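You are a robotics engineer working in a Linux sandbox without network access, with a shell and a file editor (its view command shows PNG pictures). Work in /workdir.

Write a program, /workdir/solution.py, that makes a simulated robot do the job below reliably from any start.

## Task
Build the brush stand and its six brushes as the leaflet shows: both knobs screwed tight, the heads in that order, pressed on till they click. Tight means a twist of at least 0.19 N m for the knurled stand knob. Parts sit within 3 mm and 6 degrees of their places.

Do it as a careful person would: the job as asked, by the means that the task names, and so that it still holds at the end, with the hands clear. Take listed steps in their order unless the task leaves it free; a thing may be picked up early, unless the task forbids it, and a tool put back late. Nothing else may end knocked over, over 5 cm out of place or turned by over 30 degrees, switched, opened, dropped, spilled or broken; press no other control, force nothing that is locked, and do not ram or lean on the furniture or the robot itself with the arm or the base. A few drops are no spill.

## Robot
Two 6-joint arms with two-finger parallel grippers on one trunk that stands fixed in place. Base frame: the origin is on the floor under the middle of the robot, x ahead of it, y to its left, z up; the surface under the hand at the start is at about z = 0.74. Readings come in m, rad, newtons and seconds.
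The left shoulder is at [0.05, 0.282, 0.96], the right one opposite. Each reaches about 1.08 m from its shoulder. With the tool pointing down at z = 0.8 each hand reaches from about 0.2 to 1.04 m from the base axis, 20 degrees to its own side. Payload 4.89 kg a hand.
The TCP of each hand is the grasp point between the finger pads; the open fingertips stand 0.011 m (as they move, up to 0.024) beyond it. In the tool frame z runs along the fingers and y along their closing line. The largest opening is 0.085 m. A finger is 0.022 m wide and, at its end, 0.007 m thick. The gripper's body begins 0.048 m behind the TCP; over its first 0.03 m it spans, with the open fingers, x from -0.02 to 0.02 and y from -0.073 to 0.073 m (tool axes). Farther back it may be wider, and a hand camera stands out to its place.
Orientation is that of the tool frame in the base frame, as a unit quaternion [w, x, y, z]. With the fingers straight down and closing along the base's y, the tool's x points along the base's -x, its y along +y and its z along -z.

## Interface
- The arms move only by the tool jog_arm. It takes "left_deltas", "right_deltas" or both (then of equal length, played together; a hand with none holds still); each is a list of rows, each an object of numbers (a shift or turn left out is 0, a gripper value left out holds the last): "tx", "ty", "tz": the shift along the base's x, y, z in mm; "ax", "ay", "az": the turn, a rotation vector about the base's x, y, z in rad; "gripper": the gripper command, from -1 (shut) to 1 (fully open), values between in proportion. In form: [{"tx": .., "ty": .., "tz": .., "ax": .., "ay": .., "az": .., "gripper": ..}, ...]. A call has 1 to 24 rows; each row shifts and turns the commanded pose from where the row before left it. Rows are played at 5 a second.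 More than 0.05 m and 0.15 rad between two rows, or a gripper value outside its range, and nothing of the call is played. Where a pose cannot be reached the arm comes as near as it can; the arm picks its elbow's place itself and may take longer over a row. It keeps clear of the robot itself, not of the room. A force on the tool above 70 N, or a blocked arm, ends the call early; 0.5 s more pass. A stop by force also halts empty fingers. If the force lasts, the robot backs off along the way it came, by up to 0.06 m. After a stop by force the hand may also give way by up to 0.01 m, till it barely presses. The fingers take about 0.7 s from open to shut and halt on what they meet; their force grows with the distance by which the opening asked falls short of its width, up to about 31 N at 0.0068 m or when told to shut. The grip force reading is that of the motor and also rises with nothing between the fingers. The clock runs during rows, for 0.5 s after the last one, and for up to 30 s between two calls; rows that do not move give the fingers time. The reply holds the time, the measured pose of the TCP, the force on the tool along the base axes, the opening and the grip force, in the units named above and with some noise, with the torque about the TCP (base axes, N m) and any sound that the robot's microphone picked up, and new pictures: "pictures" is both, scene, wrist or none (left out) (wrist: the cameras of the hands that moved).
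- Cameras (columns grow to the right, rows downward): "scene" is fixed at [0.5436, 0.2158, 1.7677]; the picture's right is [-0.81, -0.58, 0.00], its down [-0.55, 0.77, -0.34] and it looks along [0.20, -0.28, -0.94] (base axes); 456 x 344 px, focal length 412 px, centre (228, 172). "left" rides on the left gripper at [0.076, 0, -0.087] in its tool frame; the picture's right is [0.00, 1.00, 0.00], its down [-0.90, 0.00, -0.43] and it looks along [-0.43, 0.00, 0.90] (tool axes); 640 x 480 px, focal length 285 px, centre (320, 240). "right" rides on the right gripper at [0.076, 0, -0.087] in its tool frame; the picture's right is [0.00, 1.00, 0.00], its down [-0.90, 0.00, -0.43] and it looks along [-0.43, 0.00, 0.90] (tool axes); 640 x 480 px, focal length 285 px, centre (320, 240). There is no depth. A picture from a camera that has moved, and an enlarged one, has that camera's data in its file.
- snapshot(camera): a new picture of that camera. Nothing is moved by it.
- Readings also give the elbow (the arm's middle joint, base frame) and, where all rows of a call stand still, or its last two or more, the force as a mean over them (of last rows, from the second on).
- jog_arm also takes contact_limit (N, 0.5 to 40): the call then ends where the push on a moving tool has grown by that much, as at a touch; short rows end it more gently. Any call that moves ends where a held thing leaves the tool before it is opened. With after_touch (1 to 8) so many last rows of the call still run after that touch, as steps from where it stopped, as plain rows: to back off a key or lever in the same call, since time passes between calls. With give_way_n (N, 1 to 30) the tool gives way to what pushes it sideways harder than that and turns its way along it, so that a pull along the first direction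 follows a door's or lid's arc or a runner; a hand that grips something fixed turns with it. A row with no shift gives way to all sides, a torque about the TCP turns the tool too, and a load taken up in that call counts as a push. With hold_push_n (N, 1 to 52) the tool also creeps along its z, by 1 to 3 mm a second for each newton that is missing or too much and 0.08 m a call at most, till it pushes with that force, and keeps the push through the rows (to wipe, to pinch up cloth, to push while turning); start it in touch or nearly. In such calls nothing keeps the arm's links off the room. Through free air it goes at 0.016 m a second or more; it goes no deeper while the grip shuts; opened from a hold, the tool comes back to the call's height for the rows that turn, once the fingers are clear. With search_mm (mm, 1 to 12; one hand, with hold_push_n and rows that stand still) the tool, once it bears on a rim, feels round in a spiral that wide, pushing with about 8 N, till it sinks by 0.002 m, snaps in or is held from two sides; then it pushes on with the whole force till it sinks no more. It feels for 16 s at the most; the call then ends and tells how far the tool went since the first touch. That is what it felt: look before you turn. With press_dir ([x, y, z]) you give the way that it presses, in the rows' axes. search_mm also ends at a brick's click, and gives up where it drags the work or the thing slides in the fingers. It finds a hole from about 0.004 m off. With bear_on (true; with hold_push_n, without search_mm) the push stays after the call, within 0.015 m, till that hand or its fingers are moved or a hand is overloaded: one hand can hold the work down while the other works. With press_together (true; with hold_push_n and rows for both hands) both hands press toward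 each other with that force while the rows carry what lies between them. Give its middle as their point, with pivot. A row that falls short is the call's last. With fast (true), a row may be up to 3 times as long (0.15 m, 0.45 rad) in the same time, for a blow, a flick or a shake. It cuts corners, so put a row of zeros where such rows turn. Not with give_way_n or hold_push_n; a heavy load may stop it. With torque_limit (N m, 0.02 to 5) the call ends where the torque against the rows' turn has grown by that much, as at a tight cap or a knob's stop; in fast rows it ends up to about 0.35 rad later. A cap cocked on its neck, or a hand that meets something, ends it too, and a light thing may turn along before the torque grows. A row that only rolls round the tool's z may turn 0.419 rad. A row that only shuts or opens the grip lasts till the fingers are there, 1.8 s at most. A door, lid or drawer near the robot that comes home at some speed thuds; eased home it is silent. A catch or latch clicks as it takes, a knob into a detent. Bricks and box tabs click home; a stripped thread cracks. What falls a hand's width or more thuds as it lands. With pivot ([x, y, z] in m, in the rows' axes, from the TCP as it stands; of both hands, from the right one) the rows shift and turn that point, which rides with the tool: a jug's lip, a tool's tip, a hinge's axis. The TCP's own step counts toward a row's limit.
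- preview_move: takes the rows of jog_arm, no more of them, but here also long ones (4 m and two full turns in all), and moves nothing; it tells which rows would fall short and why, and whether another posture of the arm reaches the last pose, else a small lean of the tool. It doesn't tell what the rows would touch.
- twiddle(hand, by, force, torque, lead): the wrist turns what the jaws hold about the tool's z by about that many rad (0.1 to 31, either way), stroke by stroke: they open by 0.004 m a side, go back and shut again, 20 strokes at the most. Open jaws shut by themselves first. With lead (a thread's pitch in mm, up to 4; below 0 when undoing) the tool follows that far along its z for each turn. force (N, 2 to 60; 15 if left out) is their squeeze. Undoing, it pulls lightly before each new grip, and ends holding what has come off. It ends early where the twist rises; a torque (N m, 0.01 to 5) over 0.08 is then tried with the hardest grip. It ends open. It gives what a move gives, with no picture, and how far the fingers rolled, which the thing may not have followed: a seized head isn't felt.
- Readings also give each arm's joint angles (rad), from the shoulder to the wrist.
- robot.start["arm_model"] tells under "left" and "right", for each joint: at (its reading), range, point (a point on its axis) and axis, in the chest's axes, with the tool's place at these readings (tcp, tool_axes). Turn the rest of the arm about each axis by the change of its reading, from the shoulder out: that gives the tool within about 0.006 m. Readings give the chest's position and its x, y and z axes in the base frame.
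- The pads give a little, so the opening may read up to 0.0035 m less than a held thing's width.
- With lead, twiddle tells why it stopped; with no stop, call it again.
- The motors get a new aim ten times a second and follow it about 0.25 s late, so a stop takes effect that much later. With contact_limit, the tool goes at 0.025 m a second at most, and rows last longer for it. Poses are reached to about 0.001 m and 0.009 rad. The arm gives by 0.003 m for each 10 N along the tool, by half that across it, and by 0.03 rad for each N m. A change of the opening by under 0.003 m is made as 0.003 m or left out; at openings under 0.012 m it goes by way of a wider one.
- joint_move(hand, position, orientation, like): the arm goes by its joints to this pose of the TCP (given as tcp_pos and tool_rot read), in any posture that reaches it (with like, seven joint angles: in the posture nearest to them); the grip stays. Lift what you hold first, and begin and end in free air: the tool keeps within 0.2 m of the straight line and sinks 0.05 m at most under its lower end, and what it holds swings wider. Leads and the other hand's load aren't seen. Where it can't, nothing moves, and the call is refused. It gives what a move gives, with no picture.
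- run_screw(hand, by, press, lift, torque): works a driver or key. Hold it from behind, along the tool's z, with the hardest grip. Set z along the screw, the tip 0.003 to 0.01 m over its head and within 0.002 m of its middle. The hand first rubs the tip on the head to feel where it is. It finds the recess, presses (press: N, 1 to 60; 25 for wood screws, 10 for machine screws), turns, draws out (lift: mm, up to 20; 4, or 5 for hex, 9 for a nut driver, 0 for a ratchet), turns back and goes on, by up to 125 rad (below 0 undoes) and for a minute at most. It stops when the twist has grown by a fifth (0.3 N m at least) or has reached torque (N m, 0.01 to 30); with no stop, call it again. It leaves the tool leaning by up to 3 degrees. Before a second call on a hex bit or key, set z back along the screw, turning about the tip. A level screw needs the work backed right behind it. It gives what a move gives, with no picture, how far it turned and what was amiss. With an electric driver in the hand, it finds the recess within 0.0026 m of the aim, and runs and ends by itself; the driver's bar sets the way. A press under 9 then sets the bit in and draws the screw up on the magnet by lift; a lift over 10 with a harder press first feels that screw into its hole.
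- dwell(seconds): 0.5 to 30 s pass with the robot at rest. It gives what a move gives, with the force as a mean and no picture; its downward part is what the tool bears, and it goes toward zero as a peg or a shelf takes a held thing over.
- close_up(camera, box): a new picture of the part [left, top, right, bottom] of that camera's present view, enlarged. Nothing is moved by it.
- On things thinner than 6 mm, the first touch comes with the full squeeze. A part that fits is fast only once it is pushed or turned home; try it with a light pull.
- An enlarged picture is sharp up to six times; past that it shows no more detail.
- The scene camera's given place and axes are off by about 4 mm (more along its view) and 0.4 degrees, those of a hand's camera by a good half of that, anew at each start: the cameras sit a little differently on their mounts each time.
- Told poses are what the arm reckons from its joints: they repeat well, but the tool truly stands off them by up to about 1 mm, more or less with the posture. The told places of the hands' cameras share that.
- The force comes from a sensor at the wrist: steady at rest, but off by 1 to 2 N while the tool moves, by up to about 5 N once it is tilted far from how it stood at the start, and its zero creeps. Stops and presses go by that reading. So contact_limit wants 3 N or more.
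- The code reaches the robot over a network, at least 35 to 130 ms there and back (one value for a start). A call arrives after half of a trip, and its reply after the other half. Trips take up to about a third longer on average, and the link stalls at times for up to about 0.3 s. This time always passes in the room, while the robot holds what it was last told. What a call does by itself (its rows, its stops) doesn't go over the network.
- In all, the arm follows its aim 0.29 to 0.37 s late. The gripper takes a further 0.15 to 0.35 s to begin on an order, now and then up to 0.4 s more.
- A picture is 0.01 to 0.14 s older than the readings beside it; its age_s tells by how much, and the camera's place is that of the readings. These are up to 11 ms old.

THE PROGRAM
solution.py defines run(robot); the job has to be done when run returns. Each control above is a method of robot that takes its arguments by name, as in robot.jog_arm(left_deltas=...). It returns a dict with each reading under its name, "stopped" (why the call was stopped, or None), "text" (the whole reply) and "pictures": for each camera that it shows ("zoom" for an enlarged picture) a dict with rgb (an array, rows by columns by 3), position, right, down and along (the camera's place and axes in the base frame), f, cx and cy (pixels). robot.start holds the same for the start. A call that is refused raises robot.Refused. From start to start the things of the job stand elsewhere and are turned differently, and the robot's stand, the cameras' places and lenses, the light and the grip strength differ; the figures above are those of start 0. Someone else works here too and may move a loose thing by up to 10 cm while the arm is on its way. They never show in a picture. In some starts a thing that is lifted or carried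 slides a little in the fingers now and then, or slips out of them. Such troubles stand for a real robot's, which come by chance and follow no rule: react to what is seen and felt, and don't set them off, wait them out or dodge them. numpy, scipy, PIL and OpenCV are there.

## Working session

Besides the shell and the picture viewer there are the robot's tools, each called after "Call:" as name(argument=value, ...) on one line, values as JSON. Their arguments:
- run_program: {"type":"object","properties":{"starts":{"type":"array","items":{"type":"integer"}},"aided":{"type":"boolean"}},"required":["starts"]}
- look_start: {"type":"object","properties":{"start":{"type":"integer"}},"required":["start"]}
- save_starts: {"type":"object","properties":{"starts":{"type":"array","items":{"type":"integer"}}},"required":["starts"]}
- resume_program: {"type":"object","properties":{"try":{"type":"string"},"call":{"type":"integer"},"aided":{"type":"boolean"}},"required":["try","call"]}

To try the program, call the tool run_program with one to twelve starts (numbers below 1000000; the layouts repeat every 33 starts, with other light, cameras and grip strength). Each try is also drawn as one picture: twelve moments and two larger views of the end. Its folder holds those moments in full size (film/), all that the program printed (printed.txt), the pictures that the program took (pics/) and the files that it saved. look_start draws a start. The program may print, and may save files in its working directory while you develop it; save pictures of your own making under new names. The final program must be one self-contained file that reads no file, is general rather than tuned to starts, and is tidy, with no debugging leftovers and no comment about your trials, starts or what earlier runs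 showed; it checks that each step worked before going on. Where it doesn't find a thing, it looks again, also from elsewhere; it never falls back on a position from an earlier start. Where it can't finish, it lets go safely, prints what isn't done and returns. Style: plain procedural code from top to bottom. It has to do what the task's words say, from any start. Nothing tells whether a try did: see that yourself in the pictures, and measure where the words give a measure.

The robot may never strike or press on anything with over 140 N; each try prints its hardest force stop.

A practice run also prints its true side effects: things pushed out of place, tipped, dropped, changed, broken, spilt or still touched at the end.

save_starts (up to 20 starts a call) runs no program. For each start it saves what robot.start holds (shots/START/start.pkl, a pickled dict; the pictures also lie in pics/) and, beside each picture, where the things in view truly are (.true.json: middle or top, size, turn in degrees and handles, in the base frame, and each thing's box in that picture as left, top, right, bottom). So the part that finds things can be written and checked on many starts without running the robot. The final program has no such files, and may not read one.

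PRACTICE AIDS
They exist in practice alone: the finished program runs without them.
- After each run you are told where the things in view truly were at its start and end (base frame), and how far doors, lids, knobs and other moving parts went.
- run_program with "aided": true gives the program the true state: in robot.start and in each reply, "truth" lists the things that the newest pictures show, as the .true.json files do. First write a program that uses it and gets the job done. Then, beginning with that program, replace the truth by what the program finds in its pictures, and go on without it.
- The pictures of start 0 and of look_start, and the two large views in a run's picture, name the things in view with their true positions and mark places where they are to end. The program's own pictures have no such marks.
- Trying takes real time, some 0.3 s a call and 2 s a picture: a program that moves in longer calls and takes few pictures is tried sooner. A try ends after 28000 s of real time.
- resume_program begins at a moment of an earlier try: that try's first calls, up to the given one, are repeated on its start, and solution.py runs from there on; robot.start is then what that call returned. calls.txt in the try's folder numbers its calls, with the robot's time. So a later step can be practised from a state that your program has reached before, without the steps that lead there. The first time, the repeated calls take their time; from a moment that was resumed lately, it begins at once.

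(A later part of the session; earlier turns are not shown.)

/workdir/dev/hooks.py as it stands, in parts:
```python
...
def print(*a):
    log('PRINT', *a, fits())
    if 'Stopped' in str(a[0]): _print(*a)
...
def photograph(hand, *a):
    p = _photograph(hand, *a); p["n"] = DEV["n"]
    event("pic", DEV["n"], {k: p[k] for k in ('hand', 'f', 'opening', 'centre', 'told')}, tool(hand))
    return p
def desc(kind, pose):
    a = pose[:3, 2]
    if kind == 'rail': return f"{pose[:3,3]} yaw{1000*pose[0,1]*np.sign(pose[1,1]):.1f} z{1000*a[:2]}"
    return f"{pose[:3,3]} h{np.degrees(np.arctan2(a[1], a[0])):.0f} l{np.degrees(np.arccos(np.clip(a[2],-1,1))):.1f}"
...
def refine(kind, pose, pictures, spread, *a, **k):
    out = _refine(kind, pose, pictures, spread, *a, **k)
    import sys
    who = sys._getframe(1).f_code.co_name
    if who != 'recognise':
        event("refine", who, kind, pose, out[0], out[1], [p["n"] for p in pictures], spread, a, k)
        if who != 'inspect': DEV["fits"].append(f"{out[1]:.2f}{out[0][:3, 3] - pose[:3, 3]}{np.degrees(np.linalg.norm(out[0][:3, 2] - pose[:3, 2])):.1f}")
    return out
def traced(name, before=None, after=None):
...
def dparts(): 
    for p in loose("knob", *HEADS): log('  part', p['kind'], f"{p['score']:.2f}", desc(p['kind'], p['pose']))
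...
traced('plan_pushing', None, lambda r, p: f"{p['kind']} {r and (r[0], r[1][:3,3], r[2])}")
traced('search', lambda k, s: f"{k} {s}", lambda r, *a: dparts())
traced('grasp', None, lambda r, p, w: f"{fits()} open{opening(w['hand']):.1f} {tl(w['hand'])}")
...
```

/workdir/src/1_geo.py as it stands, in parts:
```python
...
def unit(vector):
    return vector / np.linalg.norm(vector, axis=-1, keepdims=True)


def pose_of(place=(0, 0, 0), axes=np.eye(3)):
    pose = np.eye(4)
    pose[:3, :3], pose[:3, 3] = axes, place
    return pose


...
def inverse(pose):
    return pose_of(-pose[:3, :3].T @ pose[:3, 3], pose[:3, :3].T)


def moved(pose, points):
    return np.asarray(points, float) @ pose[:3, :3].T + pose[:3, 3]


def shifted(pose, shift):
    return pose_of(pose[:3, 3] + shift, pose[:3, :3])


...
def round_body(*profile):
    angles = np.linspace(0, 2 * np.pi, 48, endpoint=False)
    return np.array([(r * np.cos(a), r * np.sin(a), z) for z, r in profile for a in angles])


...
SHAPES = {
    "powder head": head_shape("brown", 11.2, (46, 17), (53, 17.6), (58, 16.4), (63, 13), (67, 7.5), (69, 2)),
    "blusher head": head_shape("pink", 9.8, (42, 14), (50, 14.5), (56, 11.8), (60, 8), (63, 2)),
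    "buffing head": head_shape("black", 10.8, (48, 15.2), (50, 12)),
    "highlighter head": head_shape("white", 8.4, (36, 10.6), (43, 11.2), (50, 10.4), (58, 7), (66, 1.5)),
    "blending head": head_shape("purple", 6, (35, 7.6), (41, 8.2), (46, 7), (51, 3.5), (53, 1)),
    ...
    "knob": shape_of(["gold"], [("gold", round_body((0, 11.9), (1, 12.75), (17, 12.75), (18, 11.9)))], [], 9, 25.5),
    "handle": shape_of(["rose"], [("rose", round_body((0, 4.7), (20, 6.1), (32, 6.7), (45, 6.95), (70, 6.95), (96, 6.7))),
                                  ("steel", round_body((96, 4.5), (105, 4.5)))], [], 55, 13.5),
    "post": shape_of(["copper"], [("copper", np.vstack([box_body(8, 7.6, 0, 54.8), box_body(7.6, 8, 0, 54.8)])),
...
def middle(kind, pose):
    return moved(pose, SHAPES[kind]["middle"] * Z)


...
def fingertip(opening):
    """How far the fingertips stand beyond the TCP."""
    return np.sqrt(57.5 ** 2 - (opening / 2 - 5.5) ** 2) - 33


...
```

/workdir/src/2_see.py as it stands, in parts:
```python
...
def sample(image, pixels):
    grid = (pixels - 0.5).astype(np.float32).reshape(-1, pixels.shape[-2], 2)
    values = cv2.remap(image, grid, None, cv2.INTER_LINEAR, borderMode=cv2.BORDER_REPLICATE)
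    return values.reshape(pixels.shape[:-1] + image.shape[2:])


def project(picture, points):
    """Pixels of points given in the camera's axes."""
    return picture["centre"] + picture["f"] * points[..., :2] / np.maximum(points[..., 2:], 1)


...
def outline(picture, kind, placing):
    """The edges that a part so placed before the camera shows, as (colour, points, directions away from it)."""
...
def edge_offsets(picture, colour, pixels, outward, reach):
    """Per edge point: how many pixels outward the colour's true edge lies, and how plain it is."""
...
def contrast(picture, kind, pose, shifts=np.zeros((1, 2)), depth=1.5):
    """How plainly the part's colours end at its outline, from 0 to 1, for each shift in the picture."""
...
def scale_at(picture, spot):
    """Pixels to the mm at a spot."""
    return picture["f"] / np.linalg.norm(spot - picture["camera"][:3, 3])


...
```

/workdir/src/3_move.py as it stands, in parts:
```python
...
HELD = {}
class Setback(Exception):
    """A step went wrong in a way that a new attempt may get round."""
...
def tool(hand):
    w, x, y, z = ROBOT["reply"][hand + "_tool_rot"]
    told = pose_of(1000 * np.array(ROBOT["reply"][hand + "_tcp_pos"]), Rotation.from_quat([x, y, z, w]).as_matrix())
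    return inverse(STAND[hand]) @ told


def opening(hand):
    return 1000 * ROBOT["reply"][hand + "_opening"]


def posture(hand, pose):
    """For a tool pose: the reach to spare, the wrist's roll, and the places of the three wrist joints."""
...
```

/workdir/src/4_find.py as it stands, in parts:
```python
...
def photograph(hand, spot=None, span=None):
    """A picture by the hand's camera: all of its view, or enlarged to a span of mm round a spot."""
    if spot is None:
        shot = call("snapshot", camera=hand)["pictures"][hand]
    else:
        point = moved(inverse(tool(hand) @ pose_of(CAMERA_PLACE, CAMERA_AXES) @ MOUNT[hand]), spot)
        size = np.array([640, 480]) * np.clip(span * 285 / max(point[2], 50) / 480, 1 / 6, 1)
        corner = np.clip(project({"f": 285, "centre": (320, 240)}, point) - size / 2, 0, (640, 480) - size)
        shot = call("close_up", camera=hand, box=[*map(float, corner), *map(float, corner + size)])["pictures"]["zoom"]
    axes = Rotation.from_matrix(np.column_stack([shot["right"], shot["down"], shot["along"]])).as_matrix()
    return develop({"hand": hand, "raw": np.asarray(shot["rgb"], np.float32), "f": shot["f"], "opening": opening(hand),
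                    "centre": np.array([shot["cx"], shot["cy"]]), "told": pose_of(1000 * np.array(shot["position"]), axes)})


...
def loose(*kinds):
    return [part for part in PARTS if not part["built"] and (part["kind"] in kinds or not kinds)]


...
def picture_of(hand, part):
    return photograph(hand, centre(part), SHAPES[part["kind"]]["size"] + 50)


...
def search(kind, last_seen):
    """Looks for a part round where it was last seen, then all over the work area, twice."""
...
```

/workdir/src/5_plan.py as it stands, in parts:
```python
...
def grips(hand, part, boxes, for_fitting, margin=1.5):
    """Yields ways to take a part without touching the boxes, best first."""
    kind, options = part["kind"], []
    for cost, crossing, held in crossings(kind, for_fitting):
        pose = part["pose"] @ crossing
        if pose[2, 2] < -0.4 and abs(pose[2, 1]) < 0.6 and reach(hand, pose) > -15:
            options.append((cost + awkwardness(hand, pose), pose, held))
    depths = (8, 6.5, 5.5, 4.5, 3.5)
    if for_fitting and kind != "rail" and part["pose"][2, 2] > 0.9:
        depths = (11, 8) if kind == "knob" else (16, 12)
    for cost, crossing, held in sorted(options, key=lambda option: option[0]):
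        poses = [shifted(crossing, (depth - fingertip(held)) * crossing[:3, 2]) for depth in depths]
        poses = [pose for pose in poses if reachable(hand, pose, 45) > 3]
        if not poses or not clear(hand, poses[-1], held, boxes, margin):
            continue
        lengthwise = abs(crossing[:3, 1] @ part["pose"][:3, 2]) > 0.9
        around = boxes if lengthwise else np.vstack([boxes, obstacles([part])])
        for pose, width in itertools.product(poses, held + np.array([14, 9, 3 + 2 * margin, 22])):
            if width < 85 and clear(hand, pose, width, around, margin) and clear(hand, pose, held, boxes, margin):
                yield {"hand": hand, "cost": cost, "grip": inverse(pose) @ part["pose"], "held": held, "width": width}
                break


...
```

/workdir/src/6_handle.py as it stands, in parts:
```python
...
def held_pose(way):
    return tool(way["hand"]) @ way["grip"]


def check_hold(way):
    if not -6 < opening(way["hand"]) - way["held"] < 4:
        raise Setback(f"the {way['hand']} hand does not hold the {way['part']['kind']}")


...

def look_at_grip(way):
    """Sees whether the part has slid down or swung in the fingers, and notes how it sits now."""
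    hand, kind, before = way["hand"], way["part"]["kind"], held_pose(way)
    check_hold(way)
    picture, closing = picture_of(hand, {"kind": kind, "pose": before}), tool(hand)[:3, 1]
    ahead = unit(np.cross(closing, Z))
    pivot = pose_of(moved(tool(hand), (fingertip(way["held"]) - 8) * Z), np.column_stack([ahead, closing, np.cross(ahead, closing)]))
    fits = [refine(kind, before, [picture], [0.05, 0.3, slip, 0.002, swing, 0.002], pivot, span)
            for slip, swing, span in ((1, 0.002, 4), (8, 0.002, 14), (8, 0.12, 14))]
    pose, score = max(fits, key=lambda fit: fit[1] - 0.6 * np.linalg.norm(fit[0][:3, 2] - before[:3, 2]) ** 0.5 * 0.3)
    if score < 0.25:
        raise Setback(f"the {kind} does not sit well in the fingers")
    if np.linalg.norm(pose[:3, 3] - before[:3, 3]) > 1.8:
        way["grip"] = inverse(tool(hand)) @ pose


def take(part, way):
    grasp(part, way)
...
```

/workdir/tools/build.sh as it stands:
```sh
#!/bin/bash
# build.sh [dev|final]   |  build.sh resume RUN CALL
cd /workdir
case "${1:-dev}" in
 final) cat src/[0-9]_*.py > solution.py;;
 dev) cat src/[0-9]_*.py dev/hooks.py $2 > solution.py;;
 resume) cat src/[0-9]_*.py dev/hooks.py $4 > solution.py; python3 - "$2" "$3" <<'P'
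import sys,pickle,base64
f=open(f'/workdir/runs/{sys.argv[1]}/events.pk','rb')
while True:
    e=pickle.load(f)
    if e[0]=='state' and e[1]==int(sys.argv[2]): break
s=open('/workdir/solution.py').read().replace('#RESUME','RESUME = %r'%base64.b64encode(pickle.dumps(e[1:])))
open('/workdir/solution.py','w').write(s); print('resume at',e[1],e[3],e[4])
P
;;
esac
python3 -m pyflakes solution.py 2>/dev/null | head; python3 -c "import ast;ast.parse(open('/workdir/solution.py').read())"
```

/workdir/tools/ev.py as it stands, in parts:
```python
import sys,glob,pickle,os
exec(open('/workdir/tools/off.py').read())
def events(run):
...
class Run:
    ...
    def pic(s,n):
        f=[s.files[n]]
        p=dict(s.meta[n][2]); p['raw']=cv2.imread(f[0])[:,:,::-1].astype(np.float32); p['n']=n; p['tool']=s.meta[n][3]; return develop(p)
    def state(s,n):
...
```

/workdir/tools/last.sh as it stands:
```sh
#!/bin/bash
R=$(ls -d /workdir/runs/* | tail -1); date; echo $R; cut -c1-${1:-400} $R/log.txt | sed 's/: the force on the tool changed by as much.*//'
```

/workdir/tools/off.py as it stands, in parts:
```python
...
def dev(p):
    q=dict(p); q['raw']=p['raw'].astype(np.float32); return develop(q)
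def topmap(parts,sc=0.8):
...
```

View /workdir/v/m.png

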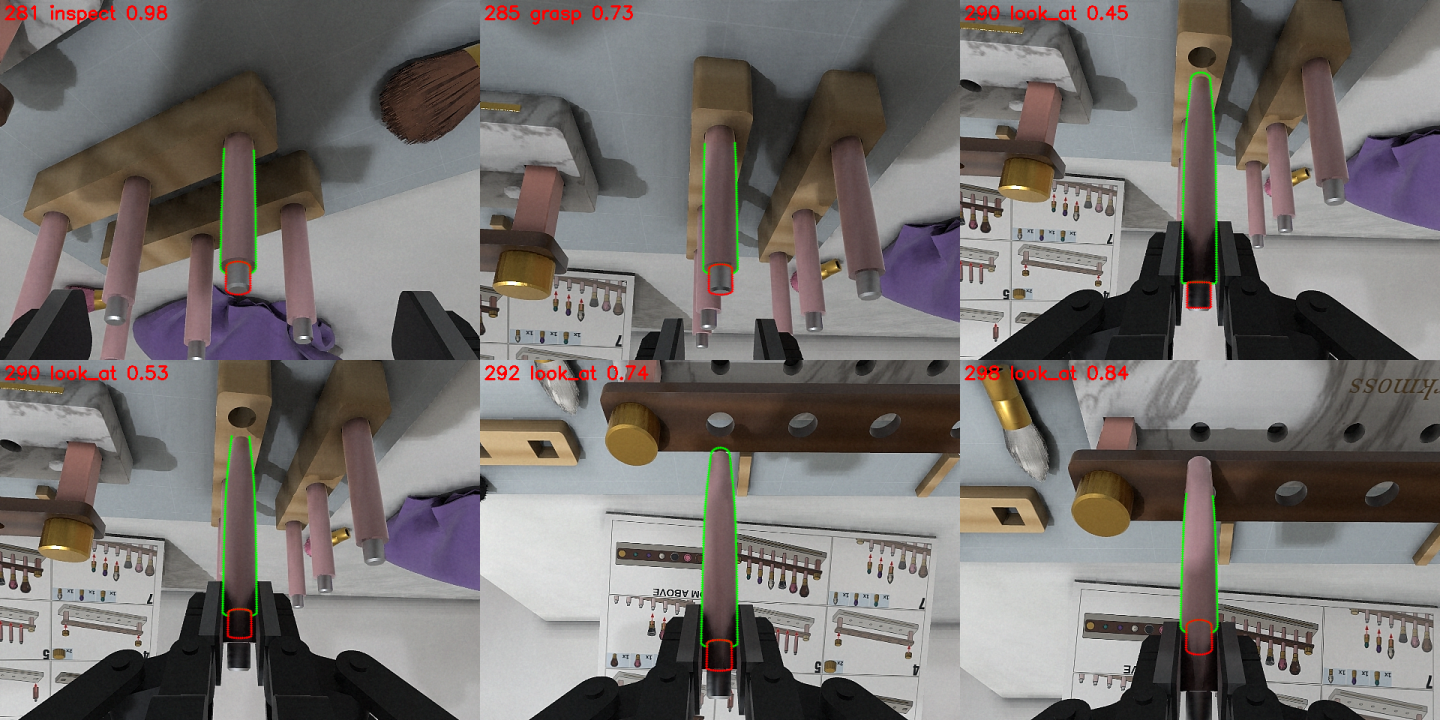

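```bash
cd /workdir && tools/last.sh 170 | tail -n +76 | grep -v "   part " | head -70;  python3 tools/ev.py 026_start26 3 0.6 329 331 335
```

```text
 349    833  plan_fitting -> ['left', 'right'] None 
 353    842  inspect -> right handle True 0.98 [-127.2 -106.4   -6.2] h-2 l81.4 
 353    842  plan_fitting -> ['right'] None 
 353    842  plan_fitting -> ['left'] None 
 353    842  get_at handle
 353    842   plan_shifting -> handle ['left', 'right'] None cpu28.3
 353    842   plan_shifting -> handle ['right'] None cpu16.4
 353    842   plan_shifting -> handle ['left'] None cpu11.5
 353    842   plan_shifting -> concealer head ['left', 'right'] right cost0.3 tcp[-19.6  -0.    9.5] tilt80 held15.8 w30 cpu4.1
 357    877   inspect -> right concealer head True 0.99 [ -69.4 -147.6  -10.7] h-119 l94.4 
 357    877   plan_shifting -> concealer head ['right'] right cost0.3 tcp[-19.6  -0.    9.5] tilt80 held15.8 w30 
 362    890   grasp -> 0.97[ 0.  -0.4  0. ]0.2 open16.1 tool[ -74.9 -156.6    7.4] z[ 12.4  21.6 -96.9] y[-87.4  48.6  -0.4] 
 364    891   grip  0.67[-0.4  0.2 -0.7]0.1 0.67[-0.4  0.2 -0.8]0.1 0.69[-0.5  0.3 -0.9]0.3 
 369    905   set_down -> concealer head [-175.9 -159.2  -11.5] h45 l85.3 for [-174.9 -159.8  -11.3] h45 l85.0 
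 369    905 fit -> False cpu65.3
 369    905 fit handle y-110 ======
 369    905  plan_fitting -> ['left', 'right'] None 
 369    905  plan_fitting -> ['right'] None 
 369    905  plan_fitting -> ['left'] None 
 369    905  get_at handle
 369    905   plan_shifting -> handle ['left', 'right'] None cpu37.7
 369    905   plan_shifting -> handle ['right'] None cpu13.7
 369    905   plan_shifting -> handle ['left'] None cpu24.0
 369    905   plan_pushing -> handle ('left', array([ -42.4, -149.5,   30. ]), array([-17.7,  17.7,   0. ])) 
 369    905   push handle left [-17.7  17.7   0. ]
 377    959 fit -> False cpu76.2
 377    959 fit handle y-110 ======
 383    974  inspect -> right handle True 1.00 [-126.5 -106.2   -5.8] h-2 l82.1 
 383    974  plan_fitting -> ['right'] None 
 383    974  plan_fitting -> ['left'] None 
 383    974  get_at handle
 383    974   plan_shifting -> handle ['left', 'right'] None cpu33.2
 383    974   plan_shifting -> handle ['right'] None cpu12.1
 383    974   plan_shifting -> handle ['left'] None cpu20.8
 383    974   plan_pushing -> handle ('left', array([ -62.9, -143.5,    7.2]), array([-6.5, 24.1,  0. ])) 
 383    974   push handle left [-6.5 24.1  0. ]
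 390   1023 fit -> False cpu68.0
 390   1023 fit handle y-110 ======
 390   1023  plan_fitting -> ['left', 'right'] None 
 396   1037  inspect -> right handle True 0.95 [-130.7 -103.4   -4.1] h9 l83.0 
 396   1037  plan_fitting -> ['right'] None 
 396   1037  plan_fitting -> ['left'] None 
 396   1037  get_at handle
 396   1037   plan_shifting -> handle ['left', 'right'] None cpu28.4
 396   1037   plan_shifting -> handle ['right'] None cpu10.9
 396   1037   plan_shifting -> handle ['left'] None cpu17.9
 396   1037   plan_pushing -> handle ('left', array([-66.2, -55.3,   7.2]), array([ -6.5, -24.1,   0. ])) 
 396   1037   push handle left [ -6.5 -24.1   0. ]
 402   1083 fit -> False cpu58.8
 402   1083 fit handle y-110 ======
 402   1083  plan_fitting -> ['left', 'right'] None 
 407   1094  inspect -> right handle True 0.96 [-132.5 -107.7   -5.3] h2 l86.3 
 407   1094  plan_fitting -> ['right'] None 
 407   1094  plan_fitting -> ['left'] None 
 407   1094  get_at handle
 407   1094   plan_shifting -> handle ['left', 'right'] right cost0.5 tcp[-19.7  -0.   29.7] tilt80 held13.5 w28 
 407   1094   plan_shifting -> handle ['right'] right cost0.5 tcp[-19.7  -0.   29.7] tilt80 held13.5 w28 
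 412   1105   grasp -> 1.00[ 1.2  0.2 -0. ]0.3 open13.6 tool[-103.8 -106.6   15.8] z[-11.2  -0.4 -99.4] y[-3.2 99.9 -0. ] 
 414   1106   grip  0.61[ 0.  -0.1  0.5]0.1 0.60[ 0.  -0.2  2.4]0.1 0.61[-0.1 -0.2  2.9]0.9 
 418   1116   set_down -> handle [-165.1   20.1  -13.5] h90 l90.0 for [-165.    20.1  -12.3] h90 l90.0 
 418   1116 fit -> False cpu4.2
 418   1116 fit handle y-110 ======
 418   1116  plan_fitting -> ['left', 'right'] None 
 423   1127  inspect -> left handle True 0.98 [-165.8   19.4  -13.3] h90 l89.9 
 423   1127  plan_fitting -> ['left'] None 
 423   1127  plan_fitting -> ['right'] None 
 423   1127  get_at handle
 423   1127   plan_shifting -> handle ['left', 'right'] None cpu10.4
 423   1127   plan_shifting -> handle ['left'] None cpu5.4
 423   1127   plan_shifting -> handle ['right'] None cpu5.4
```

View /workdir/v/m.png

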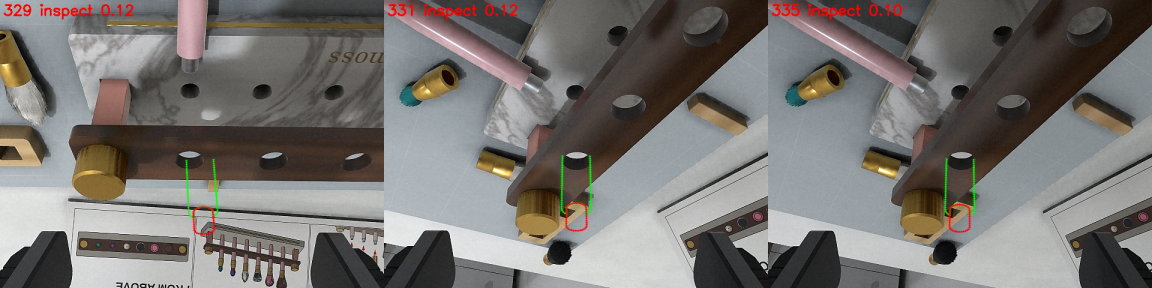

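```bash
cd /workdir && cat > tools/sub.py <<'E'
def sub(f,a,b,n=1):
    f='/workdir/'+f; s=open(f).read(); assert s.count(a)>=1,(f,a); assert n==0 or s.count(a)==1,('many',f,a); open(f,'w').write(s.replace(a,b))
def subfn(f,name,new):
    import re
    f='/workdir/'+f; s=open(f).read(); m=re.search(r'^def '+name+r'\(.*?(?=^\n\n|\Z)',s,re.S|re.M); assert m,name
    open(f,'w').write(s[:m.start()]+new.strip('\n')+'\n'+s[m.end():])
E
python3 - <<'E'
exec(open('/workdir/tools/sub.py').read())
subfn('src/6_handle.py','look_at_grip','''
def look_at_grip(way):
    """Sees whether the part has slid down in the fingers, or the rail swung, and notes how it sits now."""
    hand, kind, before = way["hand"], way["part"]["kind"], held_pose(way)
    check_hold(way)
    picture, closing = picture_of(hand, {"kind": kind, "pose": before}), tool(hand)[:3, 1]
    slip = max(np.arange(-3, 20.0), key=lambda slip: contrast(picture, kind, shifted(before, -slip * Z))[0] - 0.002 * abs(slip))
    ahead = unit(np.cross(closing, Z))
    pivot = pose_of(moved(tool(hand), fingertip(way["held"]) * Z), np.column_stack([ahead, closing, np.cross(ahead, closing)]))
    spread = [0.05, 0.3, 1.5, 0.002, 0.02 if kind == "rail" else 0.001, 0.002]
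    pose, score = refine(kind, shifted(before, -slip * Z), [picture], spread, pivot, 3.5)
    if score < 0.25:
        raise Setback(f"the {kind} does not sit well in the fingers")
    corners = SHAPES[kind]["corners"]
    if np.linalg.norm(moved(pose, corners) - moved(before, corners), axis=1).max() > 2.2:
        way["grip"] = inverse(tool(hand)) @ pose
''')
sub('src/5_plan.py','''        depths = (11, 8) if kind == "knob" else (16, 12)
    for cost, crossing, held in sorted(options, key=lambda option: option[0]):
        poses = [shifted(crossing, (depth - fingertip(held)) * crossing[:3, 2]) for depth in depths]
''','''        depths = (13, 10, 8) if kind == "knob" else (16, 12)
    elif kind in ("post", "handle"):
        depths += (2, 0.5, -1, -2.5, -4)
    for cost, crossing, held in sorted(options, key=lambda option: option[0]):
        # A slanting pad reaches past the part's axis with its corner.
        slant = crossing[:3, :3].T @ part["pose"][:3, 2]
        poses = [shifted(crossing, (depth - fingertip(held)) * crossing[:3, 2]) for depth in depths
                 if depth > 3 or depth * abs(slant[0]) + 11 * abs(slant[2]) > 4.5]
''')
sub('dev/hooks.py',"""DEV["fits"].append(f"{out[1]:.2f}{out[0][:3, 3] - pose[:3, 3]}""","""DEV["fits"].append(f"{out[1]:.2f}{out[0][:3, 3] - sys._getframe(1).f_locals.get('before', pose)[:3, 3]}""")
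sub('dev/hooks.py',"traced('search', lambda k, s: f\"{k} {s}\", lambda r, *a: dparts())","traced('search', lambda k, s: f\"{k} {s}\", lambda r, k, s: [desc(k, p['pose']) for p in loose(k)])")
E
tools/build.sh resume 026_start26 278
```

```text
resume at 278 handle -110.0
```

Call:
resume_program(try="026_start26", call=278)

```text
start 26: the program ran to its end; ended at 1476 s after 509 calls; force stops 0; side effects: none; picture: runs/027_start26/film.png
truly, at the start (base frame, m): brush rail middle [0.921, 0.0, 0.772], turned -90.0 degrees; square stand post middle [0.886, -0.252, 0.794], turned -90.0 degrees; square stand post middle [0.886, -0.308, 0.794], turned -90.0 degrees; brush handle middle [0.766, 0.31, 0.81], turned -90.0 degrees; brush handle middle [0.766, 0.25, 0.81], turned -90.0 degrees; brush handle middle [0.826, 0.31, 0.81], turned -90.0 degrees; brush handle middle [0.826, 0.25, 0.81], turned -90.0 degrees; brush handle middle [0.886, 0.31, 0.81], turned -90.0 degrees; brush handle middle [0.886, 0.25, 0.81], turned -90.0 degrees; knurled stand knob middle [0.69, -0.27, 0.767], turned 119.0 degrees; knurled stand knob middle [0.936, -0.244, 0.767], turned 119.0 degrees; powder brush head middle [0.672, 0.282, 0.773], turned 114.0 degrees; blusher brush head middle [1.011, 0.391, 0.752], turned -154.0 degrees; buffing brush head middle [0.933, -0.359, 0.768], turned -35.0 degrees; highlighter brush head middle [0.822, -0.217, 0.769], turned -104.0 degrees; blending brush head middle [0.651, -0.021, 0.766], turned 48.0 degrees
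truly, at the end (base frame, m): brush rail middle [0.817, -0.001, 0.827], turned -90.0 degrees; square stand post middle [0.816, 0.155, 0.804], turned -93.0 degrees; square stand post middle [0.816, -0.155, 0.804], turned -93.0 degrees; brush handle middle [0.816, -0.066, 0.82], turned -118.0 degrees; brush handle middle [0.816, -0.11, 0.82], turned -96.0 degrees; brush handle middle [0.825, 0.31, 0.811], turned -102.0 degrees; brush handle middle [0.816, -0.022, 0.82], turned -96.0 degrees; brush handle middle [0.886, 0.31, 0.81], turned -90.0 degrees; brush handle middle [0.886, 0.25, 0.81], turned -90.0 degrees; knurled stand knob middle [0.816, -0.155, 0.84], turned 100.0 degrees; knurled stand knob middle [0.816, 0.155, 0.84], turned 104.0 degrees; powder brush head middle [0.672, 0.279, 0.772], turned 124.0 degrees; blusher brush head middle [1.011, 0.391, 0.752], turned -154.0 degrees; buffing brush head middle [0.933, -0.36, 0.768], turned -35.0 degrees; highlighter brush head middle [0.822, -0.217, 0.769], turned -104.0 degrees; blending brush head middle [0.651, -0.021, 0.766], turned 48.0 degrees
Stopped. Not done: handle, handle, handle, handle, powder head, blusher head, buffing head, highlighter head, blending head, concealer head
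```

```bash
cd /workdir && tools/last.sh 150 | grep -v "   part \|plan_fitting\|fit ->" | head -90
```

```text
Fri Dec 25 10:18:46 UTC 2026
/workdir/runs/027_start26
 279    747 fit handle y-110 ======
 284    762  inspect -> right handle True 0.98 [-49.7 250.2 -20.6] h-124 l0.2 
 289    771  grasp -> 0.72[-0.  -0.1  0. ]0.1 open13.6 tool[-55.7 249.3  72.6] z[ 70.5   7.  -70.6] y[-9.8 99.5  0.1] 
 291    772  grip  0.47[ 0.1 -0.4 -0.1]0.2 
 293    776  grip  0.69[ 0.  -0.4 -0.5]0.2 
 297    786  press -> [   0.3 -109.8  -10.5] h174 l0.2 F[-1.5 -1.9  9.6] open13.6 
 303    794  inspect -> right handle True 0.89 [   0.1 -110.6  -10.6] h112 l0.5 
 303    794 fit handle y-66 ======
 309    809  inspect -> left handle True 0.98 [-50.5 310.1 -20.5] h68 l0.1 
 314    817  grasp -> 0.95[-0.1 -0.5 -0. ]0.1 open14.1 tool[-55.7 306.8  73.1] z[ 62.9  32.8 -70.5] y[-46.5  88.5  -0.2] 
 316    818  grip CHANGED 0.72[  0.1  -0.2 -15. ]0.1 [-50.6 309.5   9.3] h94 l0.2
 318    823  grip  0.58[ 0.   0.5 -1.2]0.0 
 323    833  press -> [ -0.  -66.2 -25.8] h-103 l0.2 F[ 0.8 -0.5  8.7] open14.1 
 329    842  inspect -> left handle True 0.78 [ -0.  -65.9 -10.6] h-86 l0.2 
 329    842 fit handle y-22 ======
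 333    849  inspect -> left handle True 0.97 [  9.5 249.8 -20.7] h15 l0.2 
 338    859  grasp -> 0.93[-0.5 -0.1 -0. ]0.0 open13.6 tool[  3.7 249.1  71.5] z[ 70.2   6.7 -70.9] y[-9.5 99.5 -0. ] 
 340    860  grip  0.69[ 0.1 -0.6  2.1]0.0 
 342    864  grip  0.69[ 0.  -0.3 -0.4]0.1 
 346    874  press -> [  0.  -21.8 -11. ] h-147 l0.7 F[ 1.3  1.4 10.4] open13.6 
 348    877 PRINT Setback: the left hand did not get where it was sent (None) 
 348    877 recover 
 350    882 fit handle y-22 ======
 354    888  inspect -> left handle True 0.97 [  9.5 310.  -20.8] h-29 l0.3 
 359    898  grasp -> 0.92[-0.   0.1  0. ]0.1 open13.2 tool[  4.6 309.6  72.6] z[ 70.3   1.2 -71.1] y[ -1.4 100.    0.3] 
 361    899  grip CHANGED 0.77[0.  0.  2.5]0.1 [  9.2 309.   26.7] h-16 l0.4
 362    904 PRINT Setback: the left hand did not get where it was sent (None) 
 362    904 recover 
 364    910 PRINT Setback: the left hand did not get where it was sent (None) 
 364    910 recover 
 367    914   grip CHANGED 0.74[ 0.  -0.2  3.5]0.0 [  8.9 310.1  35.6] h-67 l0.4
 371    921   press -> [  9.8 310.3 -21. ] h147 l0.3 F[ 1.2 -1.6  9.3] open13.2 
 373    924  set_down -> handle [  9.8 310.3 -21. ] h147 l0.3 for [  9.5 310.  -20.8] h-29 l0.3 
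 373    924 fit handle y-22 ======
 377    930  inspect -> left handle True 0.98 [  9.4 310.6 -20.8] h-28 l0.3 
 382    940  grasp -> 0.92[-0.7  0.1 -0. ]0.1 open13.6 tool[  4.  309.9  72.5] z[ 70.8   1.8 -70.6] y[ -2.9 100.   -0.3] 
 384    942  grip CHANGED 0.71[0.  0.1 2.5]0.2 [  9.6 310.1  27.1] h-12 l0.3
 385    946 PRINT Setback: the left hand did not get where it was sent (None) 
 385    946 recover 
 387    952 PRINT Setback: the left hand did not get where it was sent (None) 
 387    952 recover 
 390    956   grip CHANGED 0.75[ 0.  -0.3  4.6]0.2 [  9.5 310.2  36.4] h56 l0.3
 393    963   press -> [  9.6 310.5 -17.9] h-84 l0.4 F[ 0.3 -1.4  9.5] open13.2 
 395    966  set_down -> handle [  9.6 310.5 -17.9] h-84 l0.4 for [  9.4 310.6 -20.8] h-28 l0.3 
 395    966 fit handle y-22 ======
 399    972  inspect -> left handle True 0.97 [ 10.4 310.5 -20.8] h-132 l0.1 
 404    981  grasp -> 0.92[0.1 0.  0. ]0.1 open13.6 tool[  4.5 311.   72.2] z[ 70.6  -2.2 -70.8] y[  3. 100.  -0.] 
 406    982  grip  0.72[ 0.  -0.6  1.4]0.1 
 407    987 PRINT Setback: the left hand did not get where it was sent (None) 
 407    987 recover 
 410    993   grip CHANGED 0.63[-0.  -0.6  5.4]0.3 [ 10.4 310.7  32. ] h-14 l0.4
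 413   1000   press -> [ 10.4 310.8 -20.9] h-156 l0.5 F[ 1.3 -1.7 10.9] open13.6 
 415   1002  set_down -> handle [ 10.4 310.8 -20.9] h-156 l0.5 for [ 10.4 310.5 -20.8] h-132 l0.1 
 415   1002 fit handle y-22 ======
 419   1009  inspect -> left handle True 0.97 [ 10.  310.4 -20.8] h-26 l0.3 
 424   1019  grasp -> 0.91[0.3 0.1 0. ]0.1 open13.6 tool[  4.8 309.6  73.3] z[ 70.    5.2 -71.2] y[-7.1 99.7  0.3] 
 426   1020  grip CHANGED 0.73[  0.   -0.4 -16.3]0.2 [ 10.2 309.9   7.3] h25 l0.2
 427   1025 PRINT Setback: the left hand did not get where it was sent (None) 
 427   1025 recover 
 430   1031   grip  0.74[ 0.  -0.3 -0.4]0.3 
 434   1038   press -> [ 10.4 310.6 -35.4] h-95 l0.3 F[ 1.2 -1.4  8.8] open13.6 
 436   1041  set_down -> handle [ 10.4 310.6 -35.4] h-95 l0.3 for [ 10.  310.4 -20.8] h-26 l0.3 
 436   1041 fit handle y-22 ======
 440   1047  inspect -> left handle True 0.81 [  8.5 310.9 -33.3] h-29 l0.9 
 445   1057  grasp -> 0.83[0.7 0.1 0. ]0.1 open13.6 tool[  3.6 310.   60.5] z[ 70.    2.2 -71.4] y[ -2.3 100.    0.8] 
 447   1058  grip CHANGED 0.63[ -0.    0.4 -19.4]0.0 [  8.4 311.4  -8.2] h-34 l1.0
 449   1063  grip  0.50[-0.   0.   0.1]0.1 
 452   1067  press -> [  0.9 -22.5  61.7] h161 l0.5 F[ 2.  -1.3  9.8] open13.6 
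 454   1068  grip  0.52[-0.   0.2  0.4]0.1 
 458   1074  press -> [  2.1 -22.6  61.8] h-170 l0.6 F[ 1.4 -1.7 10.9] open13.6 
 460   1075  grip  0.52[-0.  -0.1  0.1]0.0 
 464   1080  press -> [  1.6 -21.2  61.8] h177 l0.6 F[ 2.  -0.6 11.3] open13.6 
 466   1081  grip  0.50[0.  0.2 0.3]0.1 
 470   1087  press -> [  0.3 -21.5  61.8] h-162 l0.2 F[ 1.7 -1.1  9.4] open13.6 
 472   1088  grip  0.51[-0.   0.3  0.6]0.1 
 475   1092  press -> [ -0.3 -22.   61.7] h177 l0.6 F[ 2.  -1.3  9.8] open13.6 
 477   1094  grip  0.53[-0.   0.1  0.2]0.1 
 481   1099  press -> [ -0.8 -24.1  61.8] h-160 l0.5 F[ 2.1 -1.6  9.8] open13.6 
 483   1100  grip  0.54[-0.   0.1 -0.2]0.0 
 487   1106  press -> [  1.4 -24.1  61.7] h179 l0.6 F[ 2.3 -1.6 10. ] open13.6 
 489   1106  grip CHANGED 0.51[ 0.  -0.   2.4]0.1 [  1.5 -24.3  66.9] h-162 l0.1
 493   1112  press -> [  4.2 -22.5  64.3] h170 l0.6 F[ 2.2 -1.1 10.2] open13.6 
 495   1113  grip CHANGED 0.50[-0.   0.2 -2.2]0.0 [  3.1 -22.5  64.7] h103 l0.1
 499   1118  press -> [  2.3 -20.   61.8] h-141 l0.3 F[ 2.  -1.5  9.4] open13.6 
 501   1120  grip  0.49[0.  0.1 1.8]0.0 
 504   1124  press -> [  0.8 -19.6  61.7] h98 l0.1 F[ 1.9 -1.1  9.5] open13.6 
 506   1125  grip  0.48[ 0.  -0.2  1.8]0.0 
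 510   1130  press -> [  0.6 -20.4  62. ] h179 l0.2 F[ 1.9 -1.4  9.7] open13.6 
```

```bash
cd /workdir && python3 tools/ev.py 027_start26 3 0.75 316 426 410 390 340 342; ls runs/027_start26 runs/027_start26/film | tr '\n' ' '; sed -n '345,349p' runs/027_start26/calls.txt; python3 - <<'E'
exec(open('/workdir/tools/ev.py').read().split("if __name__")[0])
r=Run('027_start26')
for n in (342,352,361,367): T=r.meta[n][3]; print(n,T[:3,3],T[:3,2],T[:3,1],posture('left',T)[:2])
E
```

```text
runs/027_start26: calls.txt events.pk film film.png log.txt pics printed.txt solution.py  runs/027_start26/film: 00_269s.png 01_300s.png 02_435s.png 03_536s.png 04_691s.png 05_776s.png 06_860s.png 07_961s.png 08_1067s.png 09_1248s.png 10_1383s.png 11_1476s.png 345 872.8 s jog_arm
346 874.3 s jog_arm
347 876.1 s jog_arm
348 877.2 s jog_arm
349 878.6 s jog_arm
342 [ -6.44 -22.03 165.66] [ 0.71  0.   -0.71] [-0.  1.  0.] (np.float64(169.84255920443252), np.float64(-0.3431921829267378))
352 [-25.86 309.86 117.46] [ 0.5   0.   -0.86] [0.01 1.   0.01] (np.float64(290.88869378962613), np.float64(0.04209205470272126))
361 [  4.54 308.68 117.56] [ 0.7   0.01 -0.71] [-0.01  1.    0.  ] (np.float64(300.19577673047206), np.float64(0.01577354124015499))
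367 [  3.84 309.58 122.96] [ 0.7   0.01 -0.71] [-0.01  1.    0.01] (np.float64(301.1294574511131), np.float64(0.023293058204590166))
```

View /workdir/v/m.png

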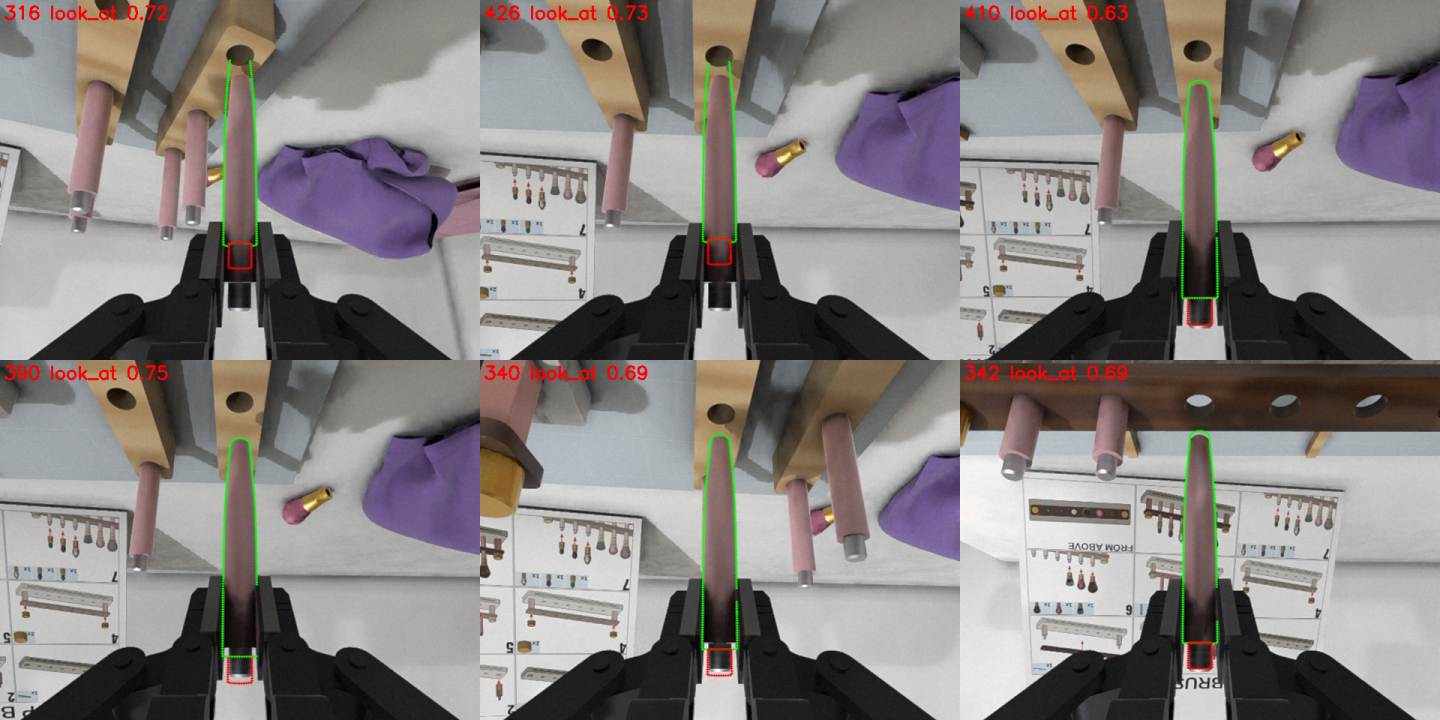

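```bash
cd /workdir && cat > /tmp/a.py <<'E'
exec(open('/workdir/tools/ev.py').read().split("if __name__")[0])
r=Run('026_start26')
e=[e for e in r.ref if 423 in e[6] and e[2]=='handle']; e=max(e,key=lambda e:e[5]); print(e[6],e[4][:3,3],e[4][:3,2])
ims=[]
for n in e[6]:
    p=r.pic(n); pose=e[4]; eye=inverse(pose)@p['camera']; eye=eye[:3,3]
    side=unit(np.cross(Z,eye)); print('eye',eye)
    zs=np.arange(-6,112,0.1); ys=np.arange(-12,12,0.1)
    P=zs[None,:,None]*Z+ys[:,None,None]*side
    im=sample(p['raw'],project(p,moved(inverse(p['camera'])@pose,P)))[:,:,::-1].astype(np.uint8).copy()
    prof=((0, 4.7), (20, 6.1), (32, 6.7), (45, 6.95), (70, 6.95), (96, 6.7),(96,4.5),(105,4.5),(105,0))
    cv2.polylines(im,[np.array([[60,120]]+[[(z+6)*10,(12+q)*10] for z,q in prof],np.int32)],False,(0,255,0),1)
    ims.append(im)
cv2.imwrite('v/m.png',np.vstack(ims))
E
python3 /tmp/a.py
```

```text
[421, 423] [-165.76   19.4   -13.27] [0.01 1.   0.  ]
eye [-116.96  148.19   51.74]
eye [-184.94   38.28   53.75]
```

View /workdir/v/m.png

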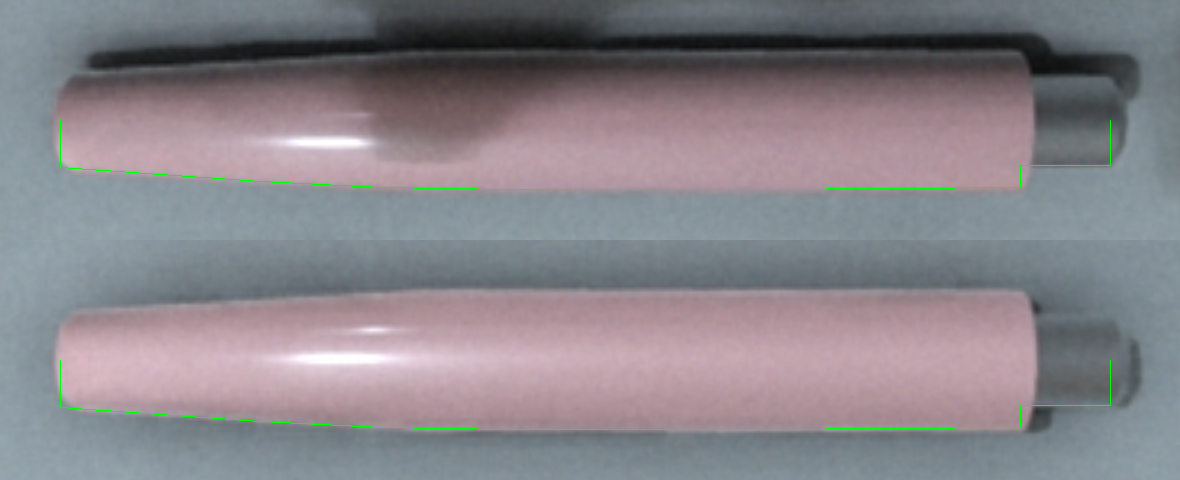

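```bash
cd /workdir && python3 - <<'E'
exec(open('/workdir/tools/sub.py').read())
sub('src/1_geo.py','''round_body((0, 4.7), (20, 6.1), (32, 6.7), (45, 6.95), (70, 6.95), (96, 6.7))),
                                  ("steel", round_body((96, 4.5), (105, 4.5)))]''','''round_body((0, 3.5), (1.3, 4.8), (36, 7), (95.3, 7), (96, 6.4))),
                                  ("steel", round_body((96, 4.4), (104, 4.4), (105, 3.5)))]''')
sub('src/2_see.py','''        if kind in ("post", "handle"):
            places''','''        if kind in ("post", "handle") and not picture["holding"]:
            places''')
sub('src/4_find.py','''"opening": opening(hand),
                    "centre"''','''"opening": opening(hand),
                    "holding": hand in HELD, "centre"''')
sub('dev/hooks.py',"'opening', 'centre', 'told')","'opening', 'centre', 'told', 'holding')")
sub('tools/ev.py',"p=dict(s.meta[n][2]);","p={'holding':any(e[1]=='look_at_grip' and n in e[6] for e in s.ref)}|s.meta[n][2];")
sub('tools/off.py',"q=dict(p);","q={'holding':False}|p;")
E
cat > /tmp/a.py <<'E'
exec(open('/workdir/tools/ev.py').read().split("if __name__")[0])
def fitness(picture,kind,pose):
    placing=inverse(picture['camera'])@pose; scale=scale_at(picture,middle(kind,pose)); tot=[]
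    for colour,points,outward in outline(picture,kind,placing):
        off,pl=edge_offsets(picture,colour,project(picture,moved(placing,points)),outward,scale)
        tot.append(pl**2/(1+(off/scale/0.8)**2))
    return np.concatenate(tot).mean()
for run,ns in (('027_start26',(291,293,316,340,342,361,367,384,406,426)),('025_start26',(115,147,189,217,508)),('026_start26',(217,263,364,414))):
    r=Run(run); last=None
    for n in ns:
        e=[e for e in r.ref if n in e[6]][0]; p=r.pic(n); kind=e[2]
        # nominal pose from the grasp
        g=[x for x in r.ref if x[1] in('grasp','take') and x[6][0]<n][-1]
        if run!='027_start26': base=e[3]
        else:
            base=e[3].copy(); base[2,3]=p['tool'][2,3]-93+(-20.5+93-72.5)*0
        S=np.arange(-14,15.0)
        c=np.array([contrast(p,kind,shifted(base,-s*Z))[0] for s in S]); f=np.array([fitness(p,kind,shifted(base,-s*Z)) for s in S])
        def rep(v): k=v.argmax(); o=v[abs(S-S[k])>3].max(); return f"{S[k]:4.0f} {v[k]:.3f} margin {v[k]-o:.3f}"
        print(run[:3],n,kind[:7],'C',rep(c),'| F',rep(f))
E
python3 /tmp/a.py
```

```text
027 291 handle C    0 0.538 margin 0.044 | F    0 0.536 margin 0.125
027 293 handle C    1 0.765 margin 0.065 | F    1 0.665 margin 0.108
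027 316 handle C    0 0.807 margin 0.053 | F    1 0.522 margin 0.065
027 340 handle C   -2 0.707 margin 0.067 | F   -1 0.348 margin 0.028
027 342 handle C   -1 0.771 margin 0.063 | F   -1 0.516 margin 0.061
027 361 handle C   -2 0.894 margin 0.037 | F    0 0.555 margin 0.073
027 367 handle C   -6 0.778 margin 0.054 | F   -6 0.534 margin 0.078
027 384 handle C   -1 0.801 margin 0.053 | F    0 0.534 margin 0.068
027 406 handle C   -1 0.810 margin 0.057 | F    0 0.429 margin 0.041
027 426 handle C    0 0.801 margin 0.042 | F    1 0.484 margin 0.067
025 115 post C    1 0.925 margin 0.252 | F    1 0.462 margin 0.103
025 147 post C    0 0.961 margin 0.274 | F    0 0.524 margin 0.101
025 189 rail C    0 0.343 margin 0.235 | F    0 0.310 margin 0.192
025 217 knob C    3 0.877 margin 0.035 | F    5 0.626 margin 0.351
025 508 knob C   -2 0.689 margin 0.304 | F   -1 0.535 margin 0.311
026 217 knob C    6 0.858 margin 0.055 | F    5 0.535 margin 0.331
026 263 knob C    2 0.959 margin 0.369 | F    2 0.474 margin 0.291
026 364 conceal C    0 0.663 margin 0.298 | F    1 0.339 margin 0.147
026 414 handle C   -2 0.643 margin 0.058 | F    7 0.473 margin 0.014
```

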